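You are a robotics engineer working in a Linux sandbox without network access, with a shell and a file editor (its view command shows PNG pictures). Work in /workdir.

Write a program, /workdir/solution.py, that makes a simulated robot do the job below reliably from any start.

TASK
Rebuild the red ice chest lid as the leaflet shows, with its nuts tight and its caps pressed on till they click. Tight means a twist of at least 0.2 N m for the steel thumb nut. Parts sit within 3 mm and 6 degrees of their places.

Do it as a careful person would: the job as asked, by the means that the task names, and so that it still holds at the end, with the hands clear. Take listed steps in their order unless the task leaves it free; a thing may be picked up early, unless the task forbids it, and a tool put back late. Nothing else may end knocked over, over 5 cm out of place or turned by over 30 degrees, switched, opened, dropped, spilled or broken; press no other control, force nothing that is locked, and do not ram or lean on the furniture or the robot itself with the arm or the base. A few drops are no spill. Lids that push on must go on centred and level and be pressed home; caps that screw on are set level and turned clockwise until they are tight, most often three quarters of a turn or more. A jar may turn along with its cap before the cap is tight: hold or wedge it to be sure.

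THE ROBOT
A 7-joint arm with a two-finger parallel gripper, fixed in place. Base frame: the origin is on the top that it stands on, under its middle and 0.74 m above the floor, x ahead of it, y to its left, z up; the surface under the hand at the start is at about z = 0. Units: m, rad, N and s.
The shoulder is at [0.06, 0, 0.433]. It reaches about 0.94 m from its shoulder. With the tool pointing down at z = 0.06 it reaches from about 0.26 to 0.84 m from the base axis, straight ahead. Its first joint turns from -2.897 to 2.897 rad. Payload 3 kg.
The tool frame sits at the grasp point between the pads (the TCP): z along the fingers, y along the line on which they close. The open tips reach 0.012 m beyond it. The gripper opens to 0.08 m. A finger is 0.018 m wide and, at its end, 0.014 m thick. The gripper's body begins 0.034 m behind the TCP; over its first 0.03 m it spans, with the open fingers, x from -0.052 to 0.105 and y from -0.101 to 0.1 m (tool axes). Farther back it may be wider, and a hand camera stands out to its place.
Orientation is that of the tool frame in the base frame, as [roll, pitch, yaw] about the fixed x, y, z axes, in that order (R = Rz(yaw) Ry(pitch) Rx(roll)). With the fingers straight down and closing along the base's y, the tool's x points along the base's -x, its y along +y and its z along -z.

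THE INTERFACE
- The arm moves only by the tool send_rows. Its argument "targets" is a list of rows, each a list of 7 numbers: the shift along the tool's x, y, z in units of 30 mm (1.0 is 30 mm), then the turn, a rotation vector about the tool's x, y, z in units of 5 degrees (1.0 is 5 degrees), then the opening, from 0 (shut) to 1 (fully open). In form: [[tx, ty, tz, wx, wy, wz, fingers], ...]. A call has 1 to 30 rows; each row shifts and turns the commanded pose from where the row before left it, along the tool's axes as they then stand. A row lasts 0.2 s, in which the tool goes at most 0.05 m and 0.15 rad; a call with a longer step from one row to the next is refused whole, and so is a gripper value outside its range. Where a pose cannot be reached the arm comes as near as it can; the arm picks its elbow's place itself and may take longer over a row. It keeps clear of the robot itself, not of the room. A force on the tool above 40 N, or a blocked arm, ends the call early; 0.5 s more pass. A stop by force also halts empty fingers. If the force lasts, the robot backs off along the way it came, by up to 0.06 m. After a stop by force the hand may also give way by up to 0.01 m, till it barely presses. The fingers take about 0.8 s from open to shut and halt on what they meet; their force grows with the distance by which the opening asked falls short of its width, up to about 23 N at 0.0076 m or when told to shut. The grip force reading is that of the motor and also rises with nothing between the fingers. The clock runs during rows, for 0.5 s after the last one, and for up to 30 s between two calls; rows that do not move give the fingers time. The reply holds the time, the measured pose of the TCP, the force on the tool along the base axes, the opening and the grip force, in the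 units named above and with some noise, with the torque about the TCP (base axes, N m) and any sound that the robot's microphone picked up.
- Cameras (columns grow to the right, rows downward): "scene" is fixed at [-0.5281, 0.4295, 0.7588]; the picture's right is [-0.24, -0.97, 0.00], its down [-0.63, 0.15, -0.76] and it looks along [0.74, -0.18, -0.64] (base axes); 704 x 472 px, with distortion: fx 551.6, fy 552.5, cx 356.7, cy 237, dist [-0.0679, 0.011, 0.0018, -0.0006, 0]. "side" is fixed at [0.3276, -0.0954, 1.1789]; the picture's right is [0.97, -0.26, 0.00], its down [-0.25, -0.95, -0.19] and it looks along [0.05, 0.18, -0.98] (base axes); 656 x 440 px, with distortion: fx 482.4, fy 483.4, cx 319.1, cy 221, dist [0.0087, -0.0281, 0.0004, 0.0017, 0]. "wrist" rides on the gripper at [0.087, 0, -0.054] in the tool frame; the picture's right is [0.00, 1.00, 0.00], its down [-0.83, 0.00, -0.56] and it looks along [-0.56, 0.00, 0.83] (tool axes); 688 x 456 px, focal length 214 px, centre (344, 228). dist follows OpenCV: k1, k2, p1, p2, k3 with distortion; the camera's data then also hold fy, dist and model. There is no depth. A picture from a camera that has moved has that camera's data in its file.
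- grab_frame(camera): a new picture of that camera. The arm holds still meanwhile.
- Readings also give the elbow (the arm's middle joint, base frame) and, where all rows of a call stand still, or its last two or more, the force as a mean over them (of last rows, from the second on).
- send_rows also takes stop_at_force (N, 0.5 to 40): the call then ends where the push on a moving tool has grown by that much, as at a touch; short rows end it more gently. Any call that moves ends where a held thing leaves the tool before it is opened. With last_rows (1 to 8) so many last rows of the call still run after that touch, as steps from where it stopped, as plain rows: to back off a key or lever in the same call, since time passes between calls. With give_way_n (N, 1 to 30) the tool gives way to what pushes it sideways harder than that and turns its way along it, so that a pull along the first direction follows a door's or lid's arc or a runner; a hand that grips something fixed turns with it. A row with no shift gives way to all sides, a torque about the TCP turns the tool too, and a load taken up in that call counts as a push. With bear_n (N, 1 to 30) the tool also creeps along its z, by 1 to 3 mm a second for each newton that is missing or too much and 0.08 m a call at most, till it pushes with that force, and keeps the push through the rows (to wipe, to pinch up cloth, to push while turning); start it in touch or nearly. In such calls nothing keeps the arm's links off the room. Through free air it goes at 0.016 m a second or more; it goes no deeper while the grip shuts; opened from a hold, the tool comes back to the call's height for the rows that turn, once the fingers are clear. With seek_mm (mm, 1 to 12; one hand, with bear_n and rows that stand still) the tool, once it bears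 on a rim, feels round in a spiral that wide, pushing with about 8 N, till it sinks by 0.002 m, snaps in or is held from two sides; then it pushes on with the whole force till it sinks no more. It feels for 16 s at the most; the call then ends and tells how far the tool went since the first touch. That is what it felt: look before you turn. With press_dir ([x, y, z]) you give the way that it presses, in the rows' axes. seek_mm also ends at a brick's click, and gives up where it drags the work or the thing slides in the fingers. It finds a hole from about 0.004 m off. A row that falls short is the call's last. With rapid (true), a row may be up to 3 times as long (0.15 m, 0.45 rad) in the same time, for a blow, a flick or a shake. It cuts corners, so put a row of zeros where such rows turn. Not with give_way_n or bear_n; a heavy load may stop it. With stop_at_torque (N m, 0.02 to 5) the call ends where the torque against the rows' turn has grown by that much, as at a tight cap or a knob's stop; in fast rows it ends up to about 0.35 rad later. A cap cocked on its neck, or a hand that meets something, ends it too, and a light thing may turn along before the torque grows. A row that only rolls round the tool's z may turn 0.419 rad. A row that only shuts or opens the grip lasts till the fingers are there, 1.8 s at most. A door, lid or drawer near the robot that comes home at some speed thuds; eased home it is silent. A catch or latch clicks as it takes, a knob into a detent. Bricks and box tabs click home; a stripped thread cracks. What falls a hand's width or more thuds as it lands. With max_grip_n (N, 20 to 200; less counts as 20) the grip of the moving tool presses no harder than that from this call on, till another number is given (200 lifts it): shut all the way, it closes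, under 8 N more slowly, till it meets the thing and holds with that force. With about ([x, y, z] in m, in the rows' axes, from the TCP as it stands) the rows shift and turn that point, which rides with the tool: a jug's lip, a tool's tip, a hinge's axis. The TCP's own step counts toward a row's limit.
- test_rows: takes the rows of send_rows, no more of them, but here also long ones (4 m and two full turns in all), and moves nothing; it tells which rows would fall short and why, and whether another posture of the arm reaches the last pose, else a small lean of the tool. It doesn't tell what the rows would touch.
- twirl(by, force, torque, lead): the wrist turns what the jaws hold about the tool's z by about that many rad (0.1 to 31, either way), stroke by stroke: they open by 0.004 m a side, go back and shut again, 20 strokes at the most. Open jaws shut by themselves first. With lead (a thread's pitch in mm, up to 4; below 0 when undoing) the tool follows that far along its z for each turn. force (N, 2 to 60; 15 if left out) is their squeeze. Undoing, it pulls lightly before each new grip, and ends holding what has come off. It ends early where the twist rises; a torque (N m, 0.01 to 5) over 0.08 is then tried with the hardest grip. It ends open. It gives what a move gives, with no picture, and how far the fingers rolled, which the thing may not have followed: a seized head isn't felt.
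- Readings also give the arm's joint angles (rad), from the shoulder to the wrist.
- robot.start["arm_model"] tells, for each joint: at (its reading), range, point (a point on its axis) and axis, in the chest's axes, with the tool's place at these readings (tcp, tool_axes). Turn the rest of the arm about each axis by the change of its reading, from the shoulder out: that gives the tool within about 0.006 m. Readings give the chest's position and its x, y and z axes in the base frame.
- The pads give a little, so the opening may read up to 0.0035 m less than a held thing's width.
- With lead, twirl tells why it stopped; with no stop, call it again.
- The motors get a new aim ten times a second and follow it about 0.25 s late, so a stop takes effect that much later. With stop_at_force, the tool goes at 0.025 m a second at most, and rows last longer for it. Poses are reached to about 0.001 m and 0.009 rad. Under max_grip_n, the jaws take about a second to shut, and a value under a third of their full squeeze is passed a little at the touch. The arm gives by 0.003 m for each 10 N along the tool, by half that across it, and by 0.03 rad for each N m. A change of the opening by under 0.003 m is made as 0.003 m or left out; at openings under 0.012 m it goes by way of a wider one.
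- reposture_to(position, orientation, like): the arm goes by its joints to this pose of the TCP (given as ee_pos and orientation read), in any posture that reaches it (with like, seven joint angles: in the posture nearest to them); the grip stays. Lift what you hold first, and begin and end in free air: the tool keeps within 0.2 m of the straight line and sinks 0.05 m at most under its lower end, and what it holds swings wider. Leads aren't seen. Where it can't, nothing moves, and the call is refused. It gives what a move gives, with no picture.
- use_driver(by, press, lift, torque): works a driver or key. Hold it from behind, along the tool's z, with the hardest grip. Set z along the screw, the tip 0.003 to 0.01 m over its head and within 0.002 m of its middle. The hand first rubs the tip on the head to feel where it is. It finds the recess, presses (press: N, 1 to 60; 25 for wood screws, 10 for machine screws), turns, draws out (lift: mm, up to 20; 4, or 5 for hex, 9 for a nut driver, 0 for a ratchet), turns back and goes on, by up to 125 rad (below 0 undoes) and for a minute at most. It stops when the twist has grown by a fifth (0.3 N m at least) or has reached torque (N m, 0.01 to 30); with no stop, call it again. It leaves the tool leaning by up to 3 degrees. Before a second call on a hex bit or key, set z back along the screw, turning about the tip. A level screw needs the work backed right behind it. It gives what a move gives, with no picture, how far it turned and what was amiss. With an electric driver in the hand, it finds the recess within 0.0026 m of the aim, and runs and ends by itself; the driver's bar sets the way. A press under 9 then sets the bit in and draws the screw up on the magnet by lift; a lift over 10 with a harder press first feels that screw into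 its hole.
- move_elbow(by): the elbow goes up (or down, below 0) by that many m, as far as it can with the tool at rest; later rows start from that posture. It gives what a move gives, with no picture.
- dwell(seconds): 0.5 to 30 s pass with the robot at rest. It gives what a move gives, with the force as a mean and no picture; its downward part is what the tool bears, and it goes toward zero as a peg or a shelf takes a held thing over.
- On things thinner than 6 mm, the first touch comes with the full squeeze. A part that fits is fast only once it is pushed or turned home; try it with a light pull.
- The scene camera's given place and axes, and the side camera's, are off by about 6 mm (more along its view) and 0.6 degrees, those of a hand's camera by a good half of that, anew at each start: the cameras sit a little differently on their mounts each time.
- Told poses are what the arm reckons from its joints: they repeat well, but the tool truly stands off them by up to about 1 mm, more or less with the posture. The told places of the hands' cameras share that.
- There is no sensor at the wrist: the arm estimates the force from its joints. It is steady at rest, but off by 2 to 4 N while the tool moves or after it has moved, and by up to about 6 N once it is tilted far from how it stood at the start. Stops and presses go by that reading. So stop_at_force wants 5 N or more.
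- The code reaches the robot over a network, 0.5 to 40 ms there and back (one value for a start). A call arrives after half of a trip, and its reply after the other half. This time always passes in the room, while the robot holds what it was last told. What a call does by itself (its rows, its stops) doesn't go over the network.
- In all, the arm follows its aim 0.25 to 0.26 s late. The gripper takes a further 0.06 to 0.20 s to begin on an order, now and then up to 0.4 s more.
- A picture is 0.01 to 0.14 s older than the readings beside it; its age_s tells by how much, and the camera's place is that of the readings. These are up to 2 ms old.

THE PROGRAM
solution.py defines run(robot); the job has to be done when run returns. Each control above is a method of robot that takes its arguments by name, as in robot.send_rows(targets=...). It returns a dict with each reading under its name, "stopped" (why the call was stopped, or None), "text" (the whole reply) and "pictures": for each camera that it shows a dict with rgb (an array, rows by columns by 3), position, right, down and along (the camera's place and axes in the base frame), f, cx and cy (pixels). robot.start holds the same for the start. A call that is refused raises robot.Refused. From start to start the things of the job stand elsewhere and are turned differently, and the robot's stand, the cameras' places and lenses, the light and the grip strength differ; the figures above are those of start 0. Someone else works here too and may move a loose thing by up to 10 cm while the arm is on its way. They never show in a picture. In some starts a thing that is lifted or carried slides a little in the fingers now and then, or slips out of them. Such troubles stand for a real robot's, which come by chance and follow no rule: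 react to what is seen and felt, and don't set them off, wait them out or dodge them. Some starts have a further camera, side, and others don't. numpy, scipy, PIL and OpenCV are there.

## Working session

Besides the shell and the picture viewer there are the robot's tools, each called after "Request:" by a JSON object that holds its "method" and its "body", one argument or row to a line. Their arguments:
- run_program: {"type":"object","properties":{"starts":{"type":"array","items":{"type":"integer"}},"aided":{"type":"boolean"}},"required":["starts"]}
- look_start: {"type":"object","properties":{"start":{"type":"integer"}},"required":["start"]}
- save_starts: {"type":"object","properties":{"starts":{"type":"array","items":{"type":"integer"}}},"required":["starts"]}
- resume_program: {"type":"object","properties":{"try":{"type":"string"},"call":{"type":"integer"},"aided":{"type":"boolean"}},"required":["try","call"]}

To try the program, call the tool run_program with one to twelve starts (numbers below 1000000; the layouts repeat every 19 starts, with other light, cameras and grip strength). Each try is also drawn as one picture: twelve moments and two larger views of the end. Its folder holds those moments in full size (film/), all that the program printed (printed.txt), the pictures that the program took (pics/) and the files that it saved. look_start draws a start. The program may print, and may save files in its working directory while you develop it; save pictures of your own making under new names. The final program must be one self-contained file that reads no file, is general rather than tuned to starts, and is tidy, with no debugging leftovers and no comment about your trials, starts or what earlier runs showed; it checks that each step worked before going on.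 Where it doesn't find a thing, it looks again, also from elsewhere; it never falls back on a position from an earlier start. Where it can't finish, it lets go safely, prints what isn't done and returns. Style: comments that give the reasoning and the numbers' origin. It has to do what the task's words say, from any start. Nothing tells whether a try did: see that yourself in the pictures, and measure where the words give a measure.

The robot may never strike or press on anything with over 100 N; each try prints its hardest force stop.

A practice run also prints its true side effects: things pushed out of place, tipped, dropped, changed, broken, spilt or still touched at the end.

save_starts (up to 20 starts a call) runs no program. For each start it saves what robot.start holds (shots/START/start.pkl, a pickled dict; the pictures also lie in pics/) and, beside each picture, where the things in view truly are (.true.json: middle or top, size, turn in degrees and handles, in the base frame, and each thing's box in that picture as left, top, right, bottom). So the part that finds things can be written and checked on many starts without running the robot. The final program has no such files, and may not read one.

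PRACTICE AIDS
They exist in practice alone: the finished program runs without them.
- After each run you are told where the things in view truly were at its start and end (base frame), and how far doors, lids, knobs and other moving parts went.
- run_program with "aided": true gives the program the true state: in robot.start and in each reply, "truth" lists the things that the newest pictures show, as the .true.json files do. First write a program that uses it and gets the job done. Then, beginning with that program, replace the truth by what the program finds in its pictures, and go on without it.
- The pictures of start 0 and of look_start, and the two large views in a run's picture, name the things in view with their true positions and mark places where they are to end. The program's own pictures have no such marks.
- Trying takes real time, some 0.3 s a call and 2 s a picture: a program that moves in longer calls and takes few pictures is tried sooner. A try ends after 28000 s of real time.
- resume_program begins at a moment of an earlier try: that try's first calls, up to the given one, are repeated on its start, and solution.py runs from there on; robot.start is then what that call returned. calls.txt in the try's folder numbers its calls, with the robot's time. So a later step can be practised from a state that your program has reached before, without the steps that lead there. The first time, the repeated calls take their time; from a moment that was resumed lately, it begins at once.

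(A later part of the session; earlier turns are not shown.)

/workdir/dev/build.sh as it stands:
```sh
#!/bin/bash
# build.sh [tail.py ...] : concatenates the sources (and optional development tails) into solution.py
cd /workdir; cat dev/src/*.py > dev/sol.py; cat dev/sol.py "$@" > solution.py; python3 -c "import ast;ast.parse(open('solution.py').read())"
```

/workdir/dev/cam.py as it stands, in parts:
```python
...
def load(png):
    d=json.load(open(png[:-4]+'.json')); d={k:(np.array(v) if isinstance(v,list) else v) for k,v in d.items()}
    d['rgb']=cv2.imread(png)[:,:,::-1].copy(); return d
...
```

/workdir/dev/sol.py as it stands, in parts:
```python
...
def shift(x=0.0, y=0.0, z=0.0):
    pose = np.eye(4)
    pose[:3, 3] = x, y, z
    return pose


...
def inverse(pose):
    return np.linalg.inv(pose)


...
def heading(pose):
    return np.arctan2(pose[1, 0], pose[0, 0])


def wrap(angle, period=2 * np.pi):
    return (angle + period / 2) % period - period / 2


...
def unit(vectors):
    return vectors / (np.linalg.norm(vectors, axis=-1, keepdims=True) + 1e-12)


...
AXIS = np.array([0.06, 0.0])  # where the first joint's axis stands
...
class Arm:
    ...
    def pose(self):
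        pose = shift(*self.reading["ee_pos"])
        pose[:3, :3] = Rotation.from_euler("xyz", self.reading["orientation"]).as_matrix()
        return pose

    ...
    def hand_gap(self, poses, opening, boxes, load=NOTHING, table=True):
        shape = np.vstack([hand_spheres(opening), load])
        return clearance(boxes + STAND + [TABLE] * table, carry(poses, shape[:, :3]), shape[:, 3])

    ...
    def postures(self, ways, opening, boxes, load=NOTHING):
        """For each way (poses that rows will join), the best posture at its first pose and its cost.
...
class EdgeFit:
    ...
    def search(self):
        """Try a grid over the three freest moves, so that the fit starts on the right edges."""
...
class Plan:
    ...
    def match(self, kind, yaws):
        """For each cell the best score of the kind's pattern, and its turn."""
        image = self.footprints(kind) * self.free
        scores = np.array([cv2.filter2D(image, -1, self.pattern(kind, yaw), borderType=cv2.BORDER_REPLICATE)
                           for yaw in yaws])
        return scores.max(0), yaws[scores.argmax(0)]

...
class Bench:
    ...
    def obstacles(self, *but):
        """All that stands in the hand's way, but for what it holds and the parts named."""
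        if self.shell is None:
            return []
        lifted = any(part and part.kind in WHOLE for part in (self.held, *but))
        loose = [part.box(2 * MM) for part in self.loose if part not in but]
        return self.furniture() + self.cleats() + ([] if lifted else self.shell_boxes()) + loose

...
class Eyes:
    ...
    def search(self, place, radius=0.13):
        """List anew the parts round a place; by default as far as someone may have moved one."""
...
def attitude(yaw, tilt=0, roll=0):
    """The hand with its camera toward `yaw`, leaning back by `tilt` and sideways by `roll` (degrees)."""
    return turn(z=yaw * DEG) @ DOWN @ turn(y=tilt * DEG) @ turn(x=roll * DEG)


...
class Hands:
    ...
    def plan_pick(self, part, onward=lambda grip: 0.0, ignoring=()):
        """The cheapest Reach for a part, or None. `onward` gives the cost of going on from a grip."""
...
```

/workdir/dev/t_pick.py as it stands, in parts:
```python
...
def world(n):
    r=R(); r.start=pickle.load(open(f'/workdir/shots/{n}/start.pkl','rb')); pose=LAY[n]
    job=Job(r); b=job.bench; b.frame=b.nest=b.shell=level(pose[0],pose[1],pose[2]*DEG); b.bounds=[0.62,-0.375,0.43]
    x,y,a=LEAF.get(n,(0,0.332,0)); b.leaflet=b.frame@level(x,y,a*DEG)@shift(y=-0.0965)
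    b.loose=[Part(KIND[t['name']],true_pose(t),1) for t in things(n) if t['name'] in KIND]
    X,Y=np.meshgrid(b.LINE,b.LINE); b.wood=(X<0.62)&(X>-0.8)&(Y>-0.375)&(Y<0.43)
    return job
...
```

```bash
cd /workdir; ls runs | tail -30; tail -c 5000 dev/x_drag.py; cat dev/ln.sh dev/lg.sh
```

```text
010_start22
010_start24
010_start25
010_start26
010_start27
011_start17
012_start17
013_start17
014_start17
015_start17
016_start29
017_start29
017_start38
017_start39
017_start40
017_start42
017_start46
017_start49
017_start56
018_start46
019_start46
020_start58
020_start64
021_start1
021_start12
021_start13
021_start2
021_start4
021_start7
021_start9
, 0.0, -0.417], [0.0, 0.0, 1.0, 0.0], [0.0, 0.0, 0.0, 1.0]]), ('nut', [[0.73135, -0.682, 0.0, 0.045], [0.682, 0.73135, 0.0, -0.146], [0.0, 0.0, 1.0, 0.0], [0.0, 0.0, 0.0, 1.0]]), ('cap', [[0.78801, -0.61566, 0.0, 0.207], [0.61566, 0.78801, 0.0, -0.334], [0.0, 0.0, 1.0, 0.0], [0.0, 0.0, 0.0, 1.0]]), ('cap', [[0.95106, 0.30902, 0.0, 0.301], [-0.30902, 0.95106, 0.0, -0.038], [0.0, 0.0, 1.0, 0.0], [0.0, 0.0, 0.0, 1.0]]), ('cap', [[0.52992, -0.84805, 0.0, 0.071], [0.84805, 0.52992, 0.0, -0.397], [0.0, 0.0, 1.0, 0.0], [0.0, 0.0, 0.0, 1.0]]), ('cap', [[-0.51504, -0.85717, 0.0, 0.047], [0.85717, -0.51504, 0.0, -0.445], [0.0, 0.0, 1.0, 0.0], [0.0, 0.0, 0.0, 1.0]])]}}

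def tru(robot,kind,near):
    ts=[t for t in robot.truth or [] if kind.split()[0] in t["name"]]
    if ts:
        t=min(ts,key=lambda t:np.linalg.norm(np.array(t["centre"])-near)); return t["centre"],t["yaw"],t["tilt"]

def setup(robot):
    job=Job(robot); robot.job=job; b=job.bench
    T=robot.start["truth"]
    def miss(n): return sum(min(np.linalg.norm(np.array(p)[:2,3]-t["centre"][:2]) for k,p in WORLD[n]["loose"]) for t in T if "foam" in t["name"] or "nut" in t["name"])
    n=min(WORLD,key=miss); note("layout",n)
    job.eyes.find_shell(); b.leaflet=np.array(WORLD[n]["leaflet"]); b.loose=[Part(k,np.array(p),1) for k,p in WORLD[n]["loose"]]
    X,Y=np.meshgrid(b.LINE,b.LINE); b.wood=(X<0.62)&(X>-0.8)&(Y>-0.375)&(Y<0.43); b.bounds=[0.62,-0.375,0.43]
    return n,job

def test_drag(robot,job,p):
    w=job.hands.plan_drag(p); before=p.pose
    note("DRAG",p.kind,p.pose[:2,3],w and (w.poses[1][:3,2],(w.poses[3]-w.poses[1])[:2,3]/MM))
    if not w: return
    try:
        job.hands.drag(p,w); job.eyes.snap()
        note("DRAGGED",p.kind,"expected",p.box().frame[:3,3]/MM,heading(p.pose)/DEG,"truth",tru(robot,p.kind,p.pose[:3,3]))
    except Trouble as e:
        note("FAILED",e); job.hands.back_out()

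def run(robot):
    robot=Logged(robot); n,job=setup(robot); b,H,arm=job.bench,job.hands,job.arm
    if n in (1,2,13,9,12):
        for p in list(b.loose):
            r=H.plan_pick(p,ignoring=b.loose)
            if r is None or (n==9 and p.kind=="nut" and r.grip.price>2):
                if r:
                    try:
                        H.take(lambda:H.plan_pick(p)); H.put_aside(); note("PICKED AND PUT")
                    except Trouble as e: note("FAILED",e); H.back_out()
                else: test_drag(robot,job,p)
    if n==4:
        for kind in ("short foam","hinge","latch","nut","cap","liner"):
            test_drag(robot,job,next(p for p in b.loose if p.kind==kind))
    if n==1:
        for name,pos,yaw,way in (("back",(0.36,0.30,0.2),0,(0,0.04,0)),("right",(0.47,-0.15,0.2),90,(0.07,0,0))):
            pose=b.frame@shift(*pos)@attitude(yaw); q,c=arm.postures([[pose]],arm.opening,b.obstacles())
            note("WALL",name,c)
            if np.isfinite(c[0]):
                arm.travel(pose,q[0]); arm.set_fingers(0.02)
                s=arm.move(shift(*b.frame[:3,:3]@way)@pose,step=0.004,stop_at_force=7)
                note("WALL",name,s,(inverse(b.frame)@arm.pose)[:3,3]/MM); arm.move(pose)
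    if n==13:
        for name,pos,yaw,way in (("back",(0.36,0.29,0.1),0,(0,0.07,0)),):
            pose=b.frame@shift(*pos)@attitude(yaw,0,0); q,c=arm.postures([[pose]],arm.opening,b.obstacles())
            note("WALL",name,c)
    if n==7:
        site=job.choose_site(); area=site.box(0.015); b.reserved.append(area)
        H.clear([],[p for p in b.loose if area.distance(p.pose[:3,3])<p.shape.radius]); job.mount(site)
        job.mount(STEPS[4])
        def screw(goal):
            H.hold(None); op=0.032; start=arm.aim
            back,forth=job.turning_room(op); turns=0; z0=goal[2,3]
            def go(angle,z,**k):
                pose=start@turn(z=angle); pose[2,3]=z
                cur=back+(heading(inverse(start)@arm.aim)-back+0.3)%(2*np.pi)-0.3
                s=arm.roll(angle-cur,arm.aim[2,3]-z,**k)
                return s,back+(heading(inverse(start)@arm.aim)-back+0.3)%(2*np.pi)-0.3-cur
            def yaw(): return tru(robot,"shell",b.shell[:3,3])
            job.eyes.snap()
            while True:
                arm.set_fingers(op); go(back,z0-min(turns*PITCH,THREAD-MM)); H.shut("nut")
                s,a=go(forth if turns<4.8 else back+0.8,arm.aim[2,3],stop_at_torque=0.3); turns+=a/2/np.pi; note("STROKE",turns,s,yaw())
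                if (s and turns>5.5) or turns>7: break
            for push,rows in ((0,6),(0,1),(3,6),(3,1),(5,6),(0,6)):
                arm.set_fingers(op); go(back,z0-THREAD); H.shut("nut"); base=arm.aim
                if push: arm.move(shift(z=-push*MM)@base)
                arm.call("dwell",seconds=0.5)
                arm.send([arm.aim@turn(z=0.35*(k+1)/rows) for k in range(rows)])
                arm.call("dwell",seconds=0.5); arm.set_fingers(op); job.eyes.snap(); note("TEST",push,rows,yaw())
            raise SystemExit
        job.screw_down=screw
        try: job.mount(STEPS[7])
        except SystemExit: pass
#!/bin/bash
# ln.sh run from to : shows lines from..to of a log
sed -n "$2,$3p" /workdir/runs/$1/log.txt | python3 -c "
import sys,re
for l in sys.stdin:
    l=re.sub(r'-?\d+\.\d{5,}(e-\d+)?', lambda m: '%.3f'%float(m.group()), l.rstrip())
    l=l.replace(\"the commanded pose now lies on the row's line, as far along as the tool got\",'').replace('the force on the tool changed by as much as was asked','FORCE').replace('the commanded pose is now the measured one','').replace('send_rows','rows').replace('reposture_to','repo').replace(', ',',').replace('-0.0,','0,').replace('0.0,','0,')
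    print(l[:${4:-230}])
"
#!/bin/bash
# lg.sh run from to : shows calls from..to of a log
python3 - "$@" <<'P'
import sys,re
run,a,b=sys.argv[1],int(sys.argv[2]),int(sys.argv[3]); n=0
for l in open(f'/workdir/runs/{run}/log.txt'):
    m=re.match(r'(\d+) ',l)
    if m: n=int(m.group(1))
    if a<=n<=b:
        l=re.sub(r'-?\d+\.\d{5,}(e-\d+)?', lambda m: '%.3f'%float(m.group()), l.rstrip())
        l=l.replace("the commanded pose now lies on the row's line, as far along as the tool got","").replace("the force on the tool changed by as much as was asked","FORCE").replace("the commanded pose is now the measured one","").replace("send_rows","rows").replace("reposture_to","repo").replace(", ",",")
        print(l[:260])
P
```

```bash
cd /workdir; grep -n "#" runs/020_start58/log.txt | cut -c1-200 | head -120
```

```text
3:# study 0.99 283
6:# study 0.96 257
9:# study 0.99 262
12:# study 1.0 233
15:# study 1.0 243
39:# survey 13 [('liner', [0.667, -0.207], 0.76), ('short foam', [0.562, -0.427], 0.88), ('long foam', [0.44, -0.454], 0.86), ('long foam', [0.298, -0.432], 0.83), ('short foam', [0.09, -0.339], 0.79)
40:# hardship long foam 0.1
41:# hardship short foam 0.1
42:# hardship short foam 0.1
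43:# hardship long foam 0.1
44:# hardship hinge 0.3
45:# hardship hinge 0.3
46:# hardship latch 0.3
47:# hardship nut 0.4
48:# hardship nut 0.4
49:# hardship nut 0.4
50:# hardship liner 0.2
51:# hardship cap 0.1
52:# hardship cap 0.1
53:# hardship cap 0.5
54:# hardship cap 0.1
55:# ===== long foam cpu 29
59:# inspect [('long foam', 1.0, 96), ('short foam', 0.74, 58)] [-0.75 -0.77  0.  ]
63:# last look 0.96 67 [-1.02 -0.39  0.  ]
70:# shell 0.98 196 [-0.57 -0.18  0.12 -3.36] [0.11 0.12 0.1  1.18]
75:# down [-0.21  0.43  0.4 ]
76:# down [-0.21  0.43  0.4 ]
77:# down [-0.21  0.43  0.4 ]
78:# down [-0.21  0.43  0.4 ]
85:# pressed [ 0.62 -0.11 -0.7 ]
90:# verify long foam 0.82 61 [0.05 0.06] -0.702975993474123
91:# TRUTH long foam block [-0.15  0.69 15.  ] 179.0 0 [0.008, 0.038]
92:# ===== short foam cpu 30
96:# inspect [('short foam', 0.88, 69), ('long foam', 0.57, 55)] [-1.11  0.17  0.  ]
100:# last look 0.74 46 [ 0.12 -1.27  0.  ]
109:# shell 0.95 178 [-0.34 -1.09  0.18 -4.85] [0.1  0.07 0.09 0.86]
114:# down [-0.01  0.47  0.3 ]
115:# down [-0.01  0.47  0.3 ]
116:# down [-0.01  0.47  0.3 ]
117:# down [-0.01  0.47  0.3 ]
124:# pressed [ 0.59  0.18 -1.4 ]
129:# verify short foam 0.91 51 [-0.42  0.22] -0.5412643289212282
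130:# TRUTH short foam block [-0.15  0.87 15.  ] 179.0 0 [0.008, 0.038]
131:# ===== short foam cpu 33
135:# inspect [('short foam', 0.85, 66), ('long foam', 0.49, 47)] [0.25 0.77 0.  ]
139:# last look 0.87 54 [ 0.93 -0.57  0.  ]
148:# shell 0.93 143 [ 0.1  -0.6  -0.05 -3.74] [0.11 0.07 0.09 0.82]
153:# down [0.14 0.06 0.4 ]
154:# down [0.14 0.06 0.4 ]
155:# down [0.14 0.06 0.4 ]
156:# down [0.14 0.06 0.4 ]
163:# pressed [ 0.24 -0.18 -1.2 ]
168:# verify short foam 0.89 50 [-0.87 -1.13] -0.09481252267107958
169:# TRUTH short foam block [-0.15  0.05 15.  ] 0.0 0 [0.008, 0.038]
170:# ===== long foam cpu 36
174:# inspect [('long foam', 0.73, 70), ('short foam', 0.47, 37)] [ 1.3  -0.61  0.  ]
178:# last look 0.81 72 [ 0.29 -0.29  0.  ]
181:##  the fingers closed to 0 mm on the long foam; trying again
190:# search [ 0.44 -0.45  0.  ] 3 [('long foam', [0.435, -0.485], 0.6)]
191:##  no long foam can be reached; trying again
204:# search [ 0.43 -0.48  0.  ] 3 [('long foam', [0.435, -0.485], 0.47)]
205:##  no long foam can be reached; trying again
218:# search [ 0.43 -0.48  0.  ] 3 [('long foam', [0.435, -0.485], 0.47)]
219:##  no long foam can be reached; trying again
232:# search [ 0.43 -0.48  0.  ] 3 [('long foam', [0.435, -0.485], 0.47)]
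233:##  no long foam can be reached; trying again
246:# search [ 0.43 -0.48  0.  ] 3 [('long foam', [0.435, -0.485], 0.47)]
247:##  no long foam can be reached; trying again
260:# search [ 0.43 -0.48  0.  ] 3 [('long foam', [0.435, -0.485], 0.46)]
261:##  no long foam can be reached; trying again
274:# search [ 0.43 -0.48  0.  ] 3 [('long foam', [0.435, -0.485], 0.47)]
275:##  no long foam can be reached; trying again
288:# search [ 0.43 -0.48  0.  ] 3 [('long foam', [0.435, -0.485], 0.47)]
289:##  no long foam can be reached; trying again
302:# search [ 0.43 -0.48  0.  ] 3 [('long foam', [0.435, -0.485], 0.47)]
303:##  no long foam can be reached; trying again
304:# Traceback (most recent call last):
```

```bash
cd /workdir; grep -n "STROKE\|TEST" runs/021_start7/log.txt | cut -c1-220; n=$(grep -n "STROKE" runs/021_start7/log.txt | tail -3 | head -1 | cut -d: -f1); bash dev/ln.sh 021_start7 $n $((n+70)) 200
```

```text
171:# STROKE 0.8055555555555556 None ([0.086, -0.429, 0.022], 180.0, 0)
176:# STROKE 1.6111111111111112 None ([0.086, -0.429, 0.022], 180.0, 0)
181:# STROKE 2.416666666666667 None ([0.086, -0.429, 0.022], 180.0, 0)
186:# STROKE 3.2222222222222223 None ([0.086, -0.429, 0.022], 180.0, 0)
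191:# STROKE 4.027777777777778 None ([0.086, -0.429, 0.022], 180.0, 0)
196:# STROKE 4.833333333333333 None ([0.086, -0.429, 0.022], 180.0, 0)
201:# STROKE 4.96065728780685 None ([0.086, -0.429, 0.022], 180.0, 0)
206:# STROKE 5.0879812422803665 None ([0.086, -0.429, 0.022], 180.0, 0)
211:# STROKE 5.215305196753883 None ([0.086, -0.429, 0.022], 180.0, 0)
216:# STROKE 5.3426291512274 None ([0.086, -0.429, 0.022], 180.0, 0)
221:# STROKE 5.469953105700917 None ([0.086, -0.429, 0.022], 180.0, 0)
226:# STROKE 5.5972770601744335 None ([0.086, -0.429, 0.022], 180.0, 0)
231:# STROKE 5.72460101464795 None ([0.086, -0.429, 0.022], 180.0, 0)
236:# STROKE 5.851924969121467 None ([0.086, -0.429, 0.022], 180.0, 0)
241:# STROKE 5.979248923594984 None ([0.086, -0.429, 0.022], 180.0, 0)
246:# STROKE 6.086519441356267 stopped in row 3: the torque grew by the amount asked; the commanded pose is now the measured one ([0.086, -0.429, 0.022], 180.0, 0)
255:# TEST 0 6 ([0.101, -0.414, 0.022], 170.0, 0)
264:# TEST 0 1 ([0.101, -0.414, 0.022], 170.0, 0)
274:# TEST 3 6 ([0.101, -0.414, 0.022], 170.0, 0)
284:# TEST 3 1 ([0.101, -0.414, 0.022], 170.0, 0)
294:# TEST 5 6 ([0.102, -0.414, 0.022], 170.0, 0)
303:# TEST 0 6 ([0.102, -0.414, 0.022], 169.0, 0)
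# STROKE 5.852 None ([0.086,-0.429,0.022],180,0)
152 t237 rows [0,0,0,0,0,0,32.0,1] -> [0.1715,-0.5057,0.0564] F [-1.15,0.83,-0.81] T [-0.2,-0.1,0.05] op 0.0315 0.2
153 t238 rows [0,0,0,0,0,-45.8,32.0,3] -> [0.171,-0.506,0.0562] F [-0.4,0.7,-0.3] T [-0.08,-0.01,-0.02] op 0.0315 0.0
154 t239 rows [0,0,0,0,0,0,0,1] 200 -> [0.1711,-0.506,0.0563] F [-0.58,0.5,0.05] T [-0.05,-0.05,0.02] op 0.0239 34.6
155 t241 rows [0,0,0,0,0,45.8,0,3] 0.3 -> [0.1711,-0.506,0.0562] F [-0.6,0.1,0.1] T [-0.05,-0.02,-0.02] op 0.0239 34.9
# STROKE 5.979 None ([0.086,-0.429,0.022],180,0)
156 t242 rows [0,0,0,0,0,0,32.0,1] -> [0.1711,-0.5061,0.0562] F [-0.06,-0.22,0.14] T [-0.02,0.07,0.02] op 0.0319 0.1
157 t243 rows [0,0,0,0,0,-45.8,32.0,3] -> [0.1726,-0.5057,0.056] F [-1.7,0.5,-1.5] T [-0.08,-0.12,-0.01] op 0.0319 0.0
158 t244 rows [0,0,0,0,0,0,0,1] 200 -> [0.1715,-0.5061,0.0558] F [-0.91,0.74,-0.85] T [-0.19,-0.12,0.06] op 0.0236 35.0
159 t245 rows [0,0,0,0,0,45.8,0,3] 0.3 -> [0.1712,-0.5061,0.0558] F [0,0.9,-0.4] T [-0.25,-0.18,-0.12] op 0.0236 34.5 <<stopped in row 3: the torque grew by the amount asked; >>
# STROKE 6.087 stopped in row 3: the torque grew by the amount asked;  ([0.086,-0.429,0.022],180,0)
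160 t247 rows [0,0,0,0,0,0,32.0,1] -> [0.1712,-0.5062,0.0558] F [-0.3,1.19,-0.44] T [-0.2,-0.09,-0.06] op 0.0315 0.0
161 t248 rows [0,0,0.8,0,0,-38.6,32.0,3] -> [0.1716,-0.506,0.0554] F [-1.3,-0.1,-1.3] T [0,-0.12,0.01] op 0.0315 0.1
162 t249 rows [0,0,0,0,0,0,0,1] 200 -> [0.1716,-0.5061,0.0554] F [-0.29,-0.08,-0.34] T [0.02,-0.06,-0.1] op 0.0239 35.3
163 t250 dwell 0.5 -> [0.1716,-0.5061,0.0554] F [0.01,-0.17,-0.28] T [0.05,0.06,-0.02] op 0.0239 35.3
164 t252 rows [0,0,0,0,0,20.1,0,6] -> [0.1713,-0.5062,0.0555] F [-1.2,-0.2,-0.4] T [-0.14,0.13,0.49] op 0.0236 35.3
165 t253 dwell 0.5 -> [0.1713,-0.5061,0.0555] F [-1.57,0.15,-0.07] T [-0.1,0.19,0.35] op 0.0236 35.2
166 t254 rows [0,0,0,0,0,0,32.0,1] -> [0.1714,-0.5061,0.0555] F [-0.89,0.55,-0.32] T [-0.14,-0.01,0.17] op 0.0315 0.1
167 grab_frame pic 17
# TEST 0 6 ([0.101,-0.414,0.022],170,0)
168 t254 rows [0,0,0,0,0,0,32.0,1] -> [0.1713,-0.5061,0.0555] F [-0.74,0.63,-0.35] T [-0.16,-0.02,0.17] op 0.0315 0.3
169 t255 rows [0,0,0,0,0,-20.1,32.0,2] -> [0.1706,-0.5066,0.0553] F [-0.6,1.2,-0.6] T [-0.21,0.01,0.02] op 0.0315 0.0
170 t256 rows [0,0,0,0,0,0,0,1] 200 -> [0.1712,-0.506,0.0556] F [-1.45,0.47,-0.49] T [-0.01,0.09,0.02] op 0.0239 35.4
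171 t257 dwell 0.5 -> [0.1712,-0.506,0.0556] F [-1.78,0.31,-0.6] T [-0.08,0.02,-0.04] op 0.0239 35.1
172 t258 rows [0,0,0,0,0,20.1,0,1] -> [0.1708,-0.5063,0.0557] F [-2.6,1.5,0.7] T [-0.09,-0.2,0.18] op 0.0236 34.8
173 t259 dwell 0.5 -> [0.171,-0.5063,0.0557] F [-1.94,0.51,-0.41] T [-0.06,-0.18,0.0] op 0.0236 35.0
174 t261 rows [0,0,0,0,0,0,32.0,1] -> [0.171,-0.5063,0.0556] F [-1.16,0.45,-0.78] T [-0.06,-0.08,0.08] op 0.0315 0.0
175 grab_frame pic 18
# TEST 0 1 ([0.101,-0.414,0.022],170,0)
176 t261 rows [0,0,0,0,0,0,32.0,1] -> [0.171,-0.5063,0.0556] F [-1.03,0.49,-0.81] T [-0.08,-0.09,0.05] op 0.0315 0.1
177 t262 rows [0,0,0,0,0,-20.1,32.0,2] -> [0.1712,-0.5067,0.0545] F [0,0.9,0.1] T [-0.01,-0.05,-0.04] op 0.0315 0.1
178 t264 rows [0,0,0,0,0,0,0,1] 200 -> [0.1715,-0.5064,0.0547] F [-0.31,1.1,-1.0] T [0,0.04,0.02] op 0.0239 35.1
179 t264 rows [0,0,3.0,0,0,0,0,1] -> [0.1715,-0.5065,0.0547] F [-1.3,3.7,7.2] T [0.04,0.02,0.06] op 0.0239 34.8
180 t265 dwell 0.5 -> [0.1714,-0.5065,0.0547] F [-1.48,3.93,6.98] T [-0.04,0,0.0] op 0.0239 35.0
181 t267 rows [0,0,0,0,0,20.1,0,6] -> [0.171,-0.5073,0.0541] F [-2.0,-0.6,2.7] T [0.07,-0.13,0.24] op 0.0236 34.2
182 t268 dwell 0.5 -> [0.171,-0.5072,0.0541] F [-1.71,-0.72,2.45] T [0.13,-0.17,0.08] op 0.0236 34.9
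183 t270 rows [0,0,0,0,0,0,32.0,1] -> [0.1714,-0.5064,0.0523] F [-1.59,1.05,-0.37] T [-0.24,-0.11,0.11] op 0.0315 0.0
184 grab_frame pic 19
# TEST 3 6 ([0.101,-0.414,0.022],170,0)
185 t270 rows [0,0,0,0,0,0,32.0,1] -> [0.1714,-0.5064,0.0523] F [-1.69,1.67,-1.2] T [-0.23,-0.1,0.1] op 0.0315 0.0
186 t271 rows [0,0,-3.0,0,0,-20.1,32.0,2] -> [0.1711,-0.5065,0.0549] F [-0.8,0.1,-0.3] T [0.01,-0.06,-0.08] op 0.0315 0.0
187 t272 rows [0,0,0,0,0,0,0,1] 200 -> [0.171,-0.5064,0.0547] F [0.03,0.09,-0.05] T [0.02,0.01,0.08] op 0.0239 34.8
188 t273 rows [0,0,3.0,0,0,0,0,1] -> [0.171,-0.5065,0.0547] F [-1.0,3.4,8.2] T [0.04,-0.06,0.02] op 0.0239 34.5
189 t274 dwell 0.5 -> [0.171,-0.5065,0.0547] F [-0.72,2.97,7.72] T [0.07,-0.02,0.03] op 0.0239 34.8
190 t275 rows [0,0,0,0,0,20.1,0,1] -> [0.1709,-0.5074,0.0538] F [-0.4,-0.2,2.6] T [-0.23,0.01,0.26] op 0.0238 34.9
191 t276 dwell 0.5 -> [0.1709,-0.5073,0.0538] F [-0.34,-0.2,2.57] T [-0.19,0.14,0.15] op 0.0236 34.4
192 t277 rows [0,0,0,0,0,0,32.0,1] -> [0.1708,-0.5073,0.0537] F [-0.48,1.47,-0.76] T [-0.18,-0.02,0.04] op 0.0315 0.0
193 grab_frame pic 20
# TEST 3 1 ([0.101,-0.414,0.022],170,0)
194 t278 rows [0,0,0,0,0,0,32.0,1] -> [0.1709,-0.5073,0.0537] F [-0.54,1.51,-0.84] T [-0.2,-0.03,0.04] op 0.0315 0.1
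195 t279 rows [0,0,-3.0,0,0,-20.1,32.0,2] -> [0.1715,-0.5061,0.0551] F [-2.1,-0.6,0.0] T [0.05,-0.18,0.18] op 0.0315 0.1
196 t280 rows [0,0,0,0,0,0,0,1] 200 -> [0.1713,-0.5061,0.0551] F [-2.03,-0.36,0.39] T [-0.08,-0.03,0.23] op 0.0239 35.2
197 t280 rows [0,0,5.0,0,0,0,0,1] -> [0.1713,-0.5062,0.0551] F [-3.4,4.2,13.1] T [0.04,-0.06,0.18] op 0.0239 35.7
198 t282 dwell 0.5 -> [0.1714,-0.5062,0.055] F [-3.6,4.43,13.6] T [0.03,-0.02,0.16] op 0.0239 34.2
199 t283 rows [0,0,0,0,0,20.1,0,6] -> [0.1711,-0.5073,0.0527] F [-1.4,1.9,5.6] T [-0.11,-0.08,0.2] op 0.0236 34.9
200 t284 dwell 0.5 -> [0.1711,-0.5073,0.0527] F [-1.24,1.49,5.24] T [-0.13,-0.12,0.14] op 0.0236 35.0
201 t286 rows [0,0,0,0,0,0,32.0,1] -> [0.1711,-0.5072,0.0526] F [-1.29,1.73,-0.81] T [-0.14,-0.08,0.05] op 0.0315 0.1
202 grab_frame pic 21
# TEST 5 6 ([0.102,-0.414,0.022],170,0)
203 t287 rows [0,0,0,0,0,0,32.0,1] -> [0.171,-0.5072,0.0527] F [-1.35,1.71,-0.84] T [-0.14,-0.08,0.04] op 0.0315 0.0
204 t288 rows [0,0,-5.0,0,0,-20.1,32.0,2] -> [0.1706,-0.5061,0.0552] F [-0.7,0.3,-0.7] T [-0.07,-0.03,0.14] op 0.0315 0.1
205 t289 rows [0,0,0,0,0,0,0,1] 200 -> [0.1707,-0.5061,0.0551] F [-0.82,0.94,0.01] T [-0.08,0,0.18] op 0.0239 34.9
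206 t290 dwell 0.5 -> [0.1707,-0.5061,0.0551] F [-0.7,1.22,0.34] T [-0.17,-0.01,0.15] op 0.0239 35.4
207 t292 rows [0,0,0,0,0,20.1,0,6] -> [0.171,-0.5064,0.0551] F [-2.6,0.1,0.3] T [-0.15,-0.02,0.32] op 0.0236 35.3
208 t293 dwell 0.5 -> [0.171,-0.5064,0.0551] F [-2.37,0.28,0.44] T [-0.2,-0.11,0.28] op 0.0236 35.8
209 t294 rows [0,0,0,0,0,0,32.0,1] -> [0.171,-0.5064,0.0551] F [-1.92,0.71,0.3] T [-0.18,-0.12,0.08] op 0.0315 0.1
210 grab_frame pic 22
# TEST 0 6 ([0.102,-0.414,0.022],169.0,0)
```

```bash
cd /workdir; grep -n "#" runs/020_start64/log.txt | cut -c1-200 | sed -n 1,200p | grep -v "hardship\|down" | tail -70
```

```text
559:# shell 0.25 19 [ 2.22 -1.09 -0.12 -3.71] [0.55 0.87 0.47 5.18]
568:# follow 0.23 47 [3.07 0.27] 0.5569349288862291
569:# follow 0.24 40 [-10.26 -14.88] -0.35510161843950405
576:# follow 0.16 61 [-56.18  -7.34] -1.015780782699888
577:# follow 0.21 67 [132.9   -9.69] -0.10066617718062346
578:# follow 0.37 118 [-135.55   -7.52] -0.001975129534090329
579:##  the shell was not found again; trying again
592:# inspect [('nut', 0.81, 79)] [ 1.09 -0.62  0.  ]
601:# shell 0.16 8 [ 2.84  0.38  0.01 15.98] [ 0.8   1.65  0.38 11.28]
610:# follow 0.23 47 [ 3.09 -0.23] 0.6682763675557347
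611:# follow 0.28 48 [-10.35 -15.44] -0.3604731650248016
618:# follow 0.15 56 [-56.    -9.54] 0.005806645152281763
619:# follow 0.24 78 [132.33  -8.63] 0.9763947866420271
620:# follow 0.3 97 [-135.63  -10.67] 0.011900122450444873
621:##  the shell was not found again; trying again
636:# inspect [('nut', 0.84, 82)] [0.66 0.72 0.  ]
645:# shell 0.15 8 [ 3.04 -0.16  0.11 10.21] [ 0.93  1.55  0.38 11.01]
654:# follow 0.22 45 [ 3.33 -0.54] 0.7763682911924834
655:# follow 0.28 47 [-10.26 -15.58] -0.34429173135709945
662:# follow 0.17 63 [-55.23 -11.24] 0.16193150340712903
663:# follow 0.2 67 [132.82 -11.09] -0.43071794760255516
664:# follow 0.33 104 [-135.45   -9.7 ] 0.039234614560864606
665:##  the shell was not found again; trying again
678:# inspect [('nut', 0.85, 82)] [1.   0.11 0.  ]
687:# shell 0.18 9 [ 3.41  0.38  0.09 12.88] [ 0.74  1.72  0.37 10.7 ]
696:# follow 0.22 46 [3.31 0.87] 0.46432916876948066
697:# follow 0.3 51 [-10.46 -15.93] -0.4577311533132203
704:# follow 0.16 62 [-56.22 -11.55] -0.456954935463953
705:# follow 0.24 80 [132.81 -12.64] -0.2521331776121997
706:# follow 0.35 112 [-135.52  -10.92] 0.038577795638445087
707:##  the shell was not found again; trying again
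720:# inspect [('nut', 0.83, 81)] [0.73 0.94 0.  ]
729:# shell 0.18 9 [2.84 0.2  0.03 5.72] [ 0.79  1.25  0.41 10.21]
738:# follow 0.23 47 [ 3.48 -0.41] 0.8721536995663318
739:# follow 0.31 52 [-10.76 -12.51] -0.16428969256020057
745:##  the arm was stopped on its way: the held thing left the tool; the commanded pose is now the measured one; trying again
753:# search [ 0.08 -0.4   0.23] 3 []
757:# inspect [('nut', 0.72, 71)] [ 0.7 -0.3  0. ]
766:# shell 0.14 7 [ -1.97  -0.89   0.1  -10.56] [ 1.51  1.    0.46 10.38]
775:# follow 0.2 41 [3.19 0.88] 0.5623694054936343
776:# follow 0.27 45 [-11.08 -17.84] -0.28289272298661855
783:# follow 0.13 49 [-56.96  -9.42] 0.16793669345710904
784:# follow 0.18 60 [133.13   7.37] -0.09233824789151585
785:# follow 0.25 96 [12.9  -9.49] -0.17543153929700567
786:##  the shell was not found again; trying again
801:# inspect [('nut', 0.8, 78)] [0.63 0.35 0.  ]
810:# shell 0.16 8 [ 2.26 -0.41  0.14  9.05] [ 1.02  1.22  0.41 12.2 ]
819:# follow 0.25 51 [3.06 0.16] 0.6763580887152243
820:# follow 0.27 46 [-10.46 -16.76] -0.2556514566685868
827:# follow 0.18 67 [-55.83  -9.86] 0.5420713793910594
828:# follow 0.23 74 [132.27 -10.84] 0.9972998935062176
829:# follow 0.23 92 [12.64 -9.39] 0.2068326543861107
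830:##  the shell was not found again; trying again
843:# inspect [('nut', 0.8, 78)] [0.51 0.59 0.  ]
852:# shell 0.18 9 [ 2.94 -0.13  0.11  9.5 ] [ 0.88  1.53  0.38 12.51]
861:# follow 0.21 43 [3.33 0.75] 0.9570739753248546
862:# follow 0.29 48 [-10.09 -16.44] -0.19351761075740354
869:# follow 0.14 52 [-54.22  -7.92] -0.497665314623487
870:# follow 0.2 65 [133.05  -9.42] -1.2769344494107528
871:# follow 0.18 73 [12.72 10.03] 0.2019877025038376
872:##  the shell was not found again; trying again
885:# inspect [('nut', 0.85, 83)] [0.35 0.16 0.  ]
894:# shell 0.22 11 [ 3.89 -0.12  0.14  5.05] [ 0.83  1.46  0.35 11.17]
903:# follow 0.23 47 [3.36 1.62] 0.5265420439528172
904:# follow 0.27 45 [-10.52 -16.02] -0.23238250480291017
911:# follow 0.18 67 [-56.27  -9.19] 0.5683756226772952
912:# follow 0.23 76 [132.34 -11.01] 0.20415753970159176
913:# follow 0.22 90 [13.33  8.79] -0.6320544329689536
914:##  the shell was not found again; trying again
915:# Traceback (most recent call last):
```

```bash
cd /workdir; for d in runs/*/; do if [ -f $d/log.txt ] && grep -q twirl $d/log.txt; then echo "== $d"; grep twirl $d/log.txt | sed 's/.*twirl/twirl/' | sed 's/-> \[[^]]*\]//' | cut -c1-260 | head -8; grep -m1 "200 ->" $d/log.txt | grep -o "op .*" | cut -c1-40; fi; done 2>/dev/null | head -120
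```

```text
== runs/012_start17/
twirl {'by': 12.0, 'force': 15, 'torque': 0.3, 'lead': 1.5}  F [0.72, -0.3, -0.03] T [0.05, 0.0, -0.02] op 0.0378 0.0 q  
twirl {'by': 12.0, 'force': 15, 'torque': 0.3, 'lead': 1.5}  F [0.3, -0.28, 0.51] T [0.03, -0.09, -0.07] op 0.0378 0.1 q  
twirl {'by': 12.0, 'force': 15, 'torque': 0.3, 'lead': 1.5}  F [1.55, 0.47, -0.11] T [0.0, 0.26, 0.12] op 0.0378 0.1 q  
twirl {'by': 12.0, 'force': 15, 'torque': 0.3, 'lead': 1.5}  F [-0.1, 0.21, 0.45] T [-0.12, -0.23, 0.01] op 0.0378 0.1 q  
twirl {'by': 12.0, 'force': 15, 'torque': 0.3, 'lead': 1.5}  F [0.24, -0.07, 0.76] T [0.1, -0.03, 0.0] op 0.0378 0.1 q  
twirl {'by': 12.0, 'force': 15, 'torque': 0.3, 'lead': 1.5}  F [0.83, 0.45, 0.67] T [-0.05, 0.05, -0.08] op 0.0378 0.1 q  
twirl {'by': 12.0, 'force': 15, 'torque': 0.3, 'lead': 1.5}  F [0.07, -0.66, 0.81] T [0.12, 0.06, -0.15] op 0.0378 0.0 q  
twirl {'by': 12.0, 'force': 15, 'torque': 0.3, 'lead': 1.5}  F [0.75, 0.27, -0.58] T [-0.18, 0.0, -0.15] op 0.0378 0.2 q  
== runs/013_start17/
twirl 3.0 15 0.3 3.0  F [1.61, -0.4, 0.37] T [0.22, 0.22, -0.09] op 0.0378 0.1 <<fingers rolled: 3.002 | strokes: 2>>
twirl 3.0 15 0.3 3.0  F [0.83, -0.51, -0.27] T [-0.09, -0.04, 0.1] op 0.0378 0.1 <<fingers rolled: 3.002 | strokes: 3>>
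== runs/015_start17/
twirl 1.0 25 0.2 1.0  F [-0.87, -0.78, -0.12] T [0.1, -0.06, -0.2] op 0.0378 0.1 <<fingers rolled: 0.035 | strokes: 2 | stopped: the twist at the wrist rose to the torque asked for>>
twirl 1.0 25 0.3 1.0  F [-0.17, 0.58, -0.56] T [-0.08, -0.04, -0.06] op 0.0378 0.1 <<fingers rolled: 0.995 | strokes: 1>>
twirl 1.0 25 0.4 1.0  F [-0.64, 0.1, 0.32] T [-0.01, -0.12, 0.0] op 0.0372 0.1 <<fingers rolled: 0.995 | strokes: 1>>
twirl 1.0 25 0.6 1.0  F [1.25, -0.35, 0.32] T [0.11, 0.12, -0.06] op 0.0384 0.1 <<fingers rolled: 0.995 | strokes: 1>>
== runs/017_start38/
twirl 0.4 25 0.21 1.0  F [-0.4, 1.72, 1.25] T [-0.33, 0.03, -0.05] op 0.0377 0.0 <<fingers rolled: 0.017 | strokes: 2 | stopped: the twist at the wrist rose to the torque asked for>>
twirl 0.4 25 0.21 1.0  F [-1.55, 0.66, 1.41] T [-0.05, -0.2, 0.0] op 0.0377 0.1 <<fingers rolled: 0.017 | strokes: 2 | stopped: the twist at the wrist rose to the torque asked for>>
== runs/017_start39/
twirl 0.4 25 0.21 1.0  F [0.12, 0.97, 2.47] T [-0.1, 0.1, -0.03] op 0.0377 0.2 <<fingers rolled: 0.227 | strokes: 2 | stopped: the twist at the wrist rose to the torque asked for>>
twirl 0.4 25 0.21 1.0  F [1.01, 1.08, 0.61] T [-0.12, 0.14, 0.02] op 0.0377 0.1 <<fingers rolled: 0.401 | strokes: 1>>
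twirl 0.4 25 0.21 1.0  F [0.52, 0.59, 1.66] T [0.01, 0.18, 0.09] op 0.0377 0.0 <<fingers rolled: 0.017 | strokes: 2 | stopped: the twist at the wrist rose to the torque asked for>>
twirl 0.4 25 0.21 1.0  F [1.22, 0.51, 0.77] T [-0.09, 0.15, 0.0] op 0.0377 0.0 <<fingers rolled: 0.227 | strokes: 2 | stopped: the twist at the wrist rose to the torque asked for>>
== runs/017_start42/
twirl 0.4 25 0.21 1.0  F [0.43, -0.79, -0.19] T [0.09, -0.09, -0.13] op 0.0384 0.1 <<stops so far: 1, the hardest at 40 N | fingers rolled: 0.401 | strokes: 2>>
twirl 0.4 25 0.21 1.0  F [-1.08, -0.66, 0.09] T [0.15, -0.01, -0.17] op 0.0376 0.1 <<stops so far: 1, the hardest at 40 N | fingers rolled: 0.0 | strokes: 2 | stopped: the twist at the wrist rose to the torque asked for>>
twirl 0.4 25 0.21 1.0  F [-0.04, -0.91, 0.72] T [0.37, -0.09, -0.09] op 0.0376 0.0 <<stops so far: 1, the hardest at 40 N | fingers rolled: 0.209 | strokes: 2 | stopped: the twist at the wrist rose to the torque asked for>>
twirl 0.4 25 0.21 1.0  F [-1.57, 0.15, 0.49] T [0.09, -0.15, 0.02] op 0.0376 0.0 <<stops so far: 1, the hardest at 40 N | fingers rolled: 0.017 | strokes: 2 | stopped: the twist at the wrist rose to the torque asked for>>
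== runs/017_start46/
twirl 0.4 25 0.21 1.0  F [2.32, -1.97, -1.7] T [-0.11, 0.31, -0.11] op 0.0377 0.2 <<fingers rolled: 0.401 | strokes: 1>>
twirl 0.4 25 0.21 1.0  F [0.2, -1.89, 0.25] T [0.22, -0.01, 0.18] op 0.0377 0.0 <<fingers rolled: 0.157 | strokes: 2 | stopped: the twist at the wrist rose to the torque asked for>>
twirl 0.4 25 0.21 1.0  F [0.55, 0.53, -0.58] T [-0.34, 0.07, 0.15] op 0.037 0.1 <<fingers rolled: 0.401 | strokes: 1>>
twirl 0.4 25 0.21 1.0  F [3.1, -2.18, -1.1] T [0.02, 0.17, -0.16] op 0.0377 0.1 <<fingers rolled: 0.017 | strokes: 2 | stopped: the twist at the wrist rose to the torque asked for>>
twirl 0.4 25 0.21 1.0  F [1.84, -1.1, 1.44] T [-0.09, 0.14, -0.09] op 0.0382 0.0 <<fingers rolled: 0.401 | strokes: 1>>
twirl 0.4 25 0.21 1.0  F [1.59, -1.38, -0.13] T [0.18, 0.24, 0.06] op 0.0377 0.0 <<fingers rolled: 0.401 | strokes: 2>>
twirl 0.4 25 0.21 1.0  F [2.81, -1.09, -1.64] T [-0.1, 0.18, -0.06] op 0.0377 0.0 <<fingers rolled: 0.401 | strokes: 1>>
```

```bash
cd /workdir; python3 - <<'P'
import json,glob
f=glob.glob('shots/0/pics/*side*.true.json')[0]
d=json.load(open(f))
for t in (d if isinstance(d,list) else d.get('things',d)):
    print(t)
P
cat runs/020_start64/printed.txt | tail -20; ls runs/020_start64
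```

```text
{'name': 'long foam block', 'centre': [0.357, 0.441, 0.015], 'size': [0.041, 0.09, 0.03], 'yaw': 79.0, 'tilt': 0, 'foot_top_z': [0.0, 0.03], 'box': [257, 97, 293, 118]}
{'name': 'short foam block', 'centre': [0.08, 0.428, 0.015], 'size': [0.041, 0.064, 0.03], 'yaw': 89.0, 'tilt': 0, 'foot_top_z': [0.0, 0.03], 'box': [156, 126, 186, 149]}
{'name': 'short foam block', 'centre': [0.541, 0.406, 0.015], 'size': [0.041, 0.064, 0.03], 'yaw': -114.0, 'tilt': 0, 'foot_top_z': [0.0, 0.03], 'box': [334, 91, 362, 114]}
{'name': 'long foam block', 'centre': [0.184, 0.431, 0.015], 'size': [0.041, 0.09, 0.03], 'yaw': 80.0, 'tilt': 0, 'foot_top_z': [0.0, 0.03], 'box': [192, 116, 230, 137]}
{'name': 'lid liner', 'centre': [-0.087, 0.325, 0.016], 'size': [0.282, 0.105, 0.032], 'yaw': 77.0, 'tilt': 0, 'foot_top_z': [0.0, 0.032], 'box': [90, 139, 139, 231]}
{'name': 'hinge leaf', 'centre': [0.406, 0.232, 0.006], 'size': [0.05, 0.044, 0.012], 'yaw': 51.0, 'tilt': 0, 'foot_top_z': [0.0, 0.012], 'box': [302, 166, 326, 192]}
{'name': 'hinge leaf', 'centre': [0.615, 0.242, 0.006], 'size': [0.05, 0.044, 0.012], 'yaw': -177.0, 'tilt': 0, 'foot_top_z': [0.0, 0.012], 'box': [380, 145, 405, 166]}
{'name': 'latch catch', 'centre': [0.648, 0.434, 0.008], 'size': [0.052, 0.048, 0.015], 'yaw': 145.0, 'tilt': 0, 'foot_top_z': [0.0, 0.015], 'box': [371, 74, 395, 97]}
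{'name': 'steel thumb nut', 'centre': [0.475, 0.162, 0.009], 'size': [0.025, 0.025, 0.018], 'yaw': -116.0, 'tilt': 0, 'foot_top_z': [0.0, 0.018], 'box': [343, 192, 353, 203]}
{'name': 'steel thumb nut', 'centre': [0.362, -0.013, 0.009], 'size': [0.025, 0.025, 0.018], 'yaw': 170.0, 'tilt': 0, 'foot_top_z': [0.0, 0.018], 'box': [317, 272, 327, 283]}
{'name': 'steel thumb nut', 'centre': [0.321, 0.13, 0.009], 'size': [0.025, 0.025, 0.018], 'yaw': 109.0, 'tilt': 0, 'foot_top_z': [0.0, 0.018], 'box': [286, 220, 296, 230]}
{'name': 'press cap', 'centre': [0.59, 0.133, 0.009], 'size': [0.018, 0.018, 0.017], 'yaw': -41.0, 'tilt': 0, 'foot_top_z': [0.0, 0.017], 'box': [391, 193, 400, 202]}
{'name': 'press cap', 'centre': [0.488, 0.491, 0.009], 'size': [0.018, 0.018, 0.017], 'yaw': -64.0, 'tilt': 0, 'foot_top_z': [0.0, 0.017], 'box': [317, 75, 323, 83]}
{'name': 'press cap', 'centre': [0.479, 0.336, 0.009], 'size': [0.018, 0.018, 0.017], 'yaw': 142.0, 'tilt': 0, 'foot_top_z': [0.0, 0.017], 'box': [328, 129, 335, 138]}
{'name': 'press cap', 'centre': [0.222, 0.059, 0.009], 'size': [0.018, 0.018, 0.017], 'yaw': -100.0, 'tilt': 0, 'foot_top_z': [0.0, 0.017], 'box': [255, 260, 263, 268]}
{'name': 'lid leaflet', 'centre': [0.195, 0.589, 0.133], 'size': [0.42, 0.193, 0.265], 'yaw': 0.0, 'tilt': 0, 'foot_top_z': [0.0, 0.265], 'box': [72, -11, 288, 125]}
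    raise Trouble("the shell was not found again")
<run_path>.Trouble: the shell was not found again

During handling of the above exception, another exception occurred:

Traceback (most recent call last):
  File "solution.py", line 2249, in run
    _run(robot)
    ~~~~^^^^^^^
  File "solution.py", line 2184, in run
    print(f"Stopped, because {trouble}. Not done: {', '.join(job.undone()) or 'the last check'}.")
                                                             ~~~~~~~~~~^^
  File "solution.py", line 2176, in undone
    return left + ["the lid back in its nest"] * away
                  ~~~~~~~~~~~~~~~~~~~~~~~~~~~~~^~~~~~
TypeError: can't multiply sequence by non-int of type 'numpy.bool'
calls.txt
film
film.png
log.txt
pics
printed.txt
solution.py
state.pkl
```

```bash
cd /workdir; for d in runs/017_* runs/018_* runs/019_* runs/020_*; do echo "== $d"; python3 - $d <<'P'
import sys,re
rows=[]
for l in open(sys.argv[1]+'/log.txt'):
    m=re.match(r'\d+ t\d+ send_rows \[([^\]]*)\] (0\.\d+) -> \[([^\]]*)\] F \[([^\]]*)\] T \[([^\]]*)\] op (\S+) (\S+)(.*)',l)
    if m and float(m.group(2))<1:
        a=[float(x) for x in m.group(1).split(',')]
        rows.append(f"{a[5]:.0f}{'S' if 'torque grew' in m.group(8) else ''}{(re.search(r'row (\d+)',m.group(8)) or [0,''])[1]}:{float(m.group(5).split(',')[2]):.2f}")
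        g=m.group(7)
    elif 'twirl' in l: rows.append('TW'+('+' if 'rose' in l else '-')+'\n')
if rows: print(g,' '.join(rows))
P
done 2>&1 | cut -c1-400
```

```text
== runs/017_start29
== runs/017_start38
30.0 290:0.02 290:-0.24 290:-0.04 290:-0.05 290:0.04 290:-0.09 290:-0.04 290S11:0.15 TW+
 290:-0.08 290:-0.11 290:-0.11 290:-0.03 290:-0.10 290:-0.15 290:-0.05 290S9:0.19 TW+

== runs/017_start39
23.7 290:-0.06 290:-0.08 290:0.02 290:-0.06 290:0.03 290:-0.05 290:-0.02 290S11:0.03 TW+
 290:0.01 290:0.06 290:-0.04 290:0.05 290:-0.03 290:-0.04 290:0.13 290S10:0.07 TW-
 290:-0.25 290:0.05 290:-0.07 TW+
 290:0.04 290:-0.05 290:-0.10 290:0.03 290:-0.02 290:-0.08 290:-0.13 290S8:-0.05 TW+

== runs/017_start40
== runs/017_start42
31.4 290:-0.01 290:-0.22 290:-0.14 290:-0.10 290:-0.18 290:-0.27 290:-0.12 290S8:-0.28 TW-
 290S5:-0.02 290:0.07 290:-0.17 290S5:-0.14 TW+
 290S3:-0.07 290:-0.08 290:0.03 290:-0.03 290:0.01 290:-0.18 290:0.08 290:-0.10 290S6:0.11 TW+
 290:-0.14 290:-0.08 290:-0.09 290:-0.12 290:-0.12 290:-0.29 290:-0.06 290S11:0.20 TW+

== runs/017_start46
21.8 290:-0.19 290:-0.01 290:-0.02 290:-0.21 290S5:-0.07 290:-0.14 290:-0.06 290S5:0.17 TW-
 290S13:0.27 290S13:0.09 TW+
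 290:-0.05 290:0.06 290:0.22 290:-0.17 290S3:-0.08 290:-0.05 290:0.07 290:0.08 290S12:0.13 TW-
 290S6:0.15 TW+
 290:-0.02 290:0.02 290:-0.06 290S11:0.15 290:-0.04 290:0.10 290:0.00 290S4:0.27 TW-
 290:0.05 290:-0.07 290:0.16 290:0.05 TW-
 290S4:0.20 TW-

== runs/017_start49
== runs/017_start56
== runs/018_start46
== runs/019_start46
== runs/020_start58
== runs/020_start64
21.7 290:-0.27 290:-0.20 290:-0.23 290:0.01 290:-0.22 290:-0.17 290:-0.25 290S7:-0.06 290S3:-0.17 290S3:-0.29 290S3:0.14 290S3:-0.10 29013:-0.23
```

```bash
cd /workdir; bash dev/build.sh; cd dev; cat > t_far.py <<'P'
from t_pick import *
for n in (2,13):
    job=world(n); b=job.bench; H=job.hands; arm=job.arm
    for p in b.loose:
        if p.kind=='hinge' and H.plan_pick(p,ignoring=b.loose) is None:
            rad=p.pose[:2,3]-AXIS; az=np.arctan2(rad[1],rad[0])
            print(n,'r',np.linalg.norm(rad).round(3),'bench',(inverse(b.frame)@p.pose)[:2,3].round(3),'radial dir in part frame',np.degrees(wrap(az-heading(p.pose))).round())
            boxes=b.obstacles(*b.loose)
            for tilt in (30,43,49):
              for beyond in (-0.02,0,0.02,0.04):
                yaws=np.arange(0,360,10)
                poses=np.array([p.pose@shift(0,0.004,0.016)@shift(*(inverse(p.pose)[:3,:3]@np.append(unit(rad),0)*beyond))@attitude(y,tilt) for y in yaws])
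                c=arm.postures(poses[:,None],0.06,boxes)[1]
                g=arm.hand_gap(poses,0.06,boxes)
                print('  tilt',tilt,'beyond',beyond,'ok yaws',yaws[np.isfinite(c)].tolist(),'| free',yaws[g>0].tolist() if beyond==0 else '')
P
python3 t_far.py
```

```text
2 r 0.835 bench [0.29 0.36] radial dir in part frame -146.0
  tilt 30 beyond -0.02 ok yaws [] | free 
  tilt 30 beyond 0 ok yaws [] | free []
  tilt 30 beyond 0.02 ok yaws [] | free 
  tilt 30 beyond 0.04 ok yaws [] | free 
  tilt 43 beyond -0.02 ok yaws [] | free 
  tilt 43 beyond 0 ok yaws [] | free []
  tilt 43 beyond 0.02 ok yaws [] | free 
  tilt 43 beyond 0.04 ok yaws [] | free 
  tilt 49 beyond -0.02 ok yaws [] | free 
  tilt 49 beyond 0 ok yaws [] | free [300, 310]
  tilt 49 beyond 0.02 ok yaws [] | free 
  tilt 49 beyond 0.04 ok yaws [] | free 
13 r 0.82 bench [0.3  0.32] radial dir in part frame -62.0
  tilt 30 beyond -0.02 ok yaws [] | free 
  tilt 30 beyond 0 ok yaws [] | free [20, 30, 40, 50, 60, 70]
  tilt 30 beyond 0.02 ok yaws [] | free 
  tilt 30 beyond 0.04 ok yaws [] | free 
  tilt 43 beyond -0.02 ok yaws [] | free 
  tilt 43 beyond 0 ok yaws [] | free [20, 30, 40, 50, 60, 70]
  tilt 43 beyond 0.02 ok yaws [] | free 
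  tilt 43 beyond 0.04 ok yaws [] | free 
  tilt 49 beyond -0.02 ok yaws [] | free 
  tilt 49 beyond 0 ok yaws [] | free [20, 30, 40, 50, 60, 70]
  tilt 49 beyond 0.02 ok yaws [] | free 
  tilt 49 beyond 0.04 ok yaws [] | free 
```

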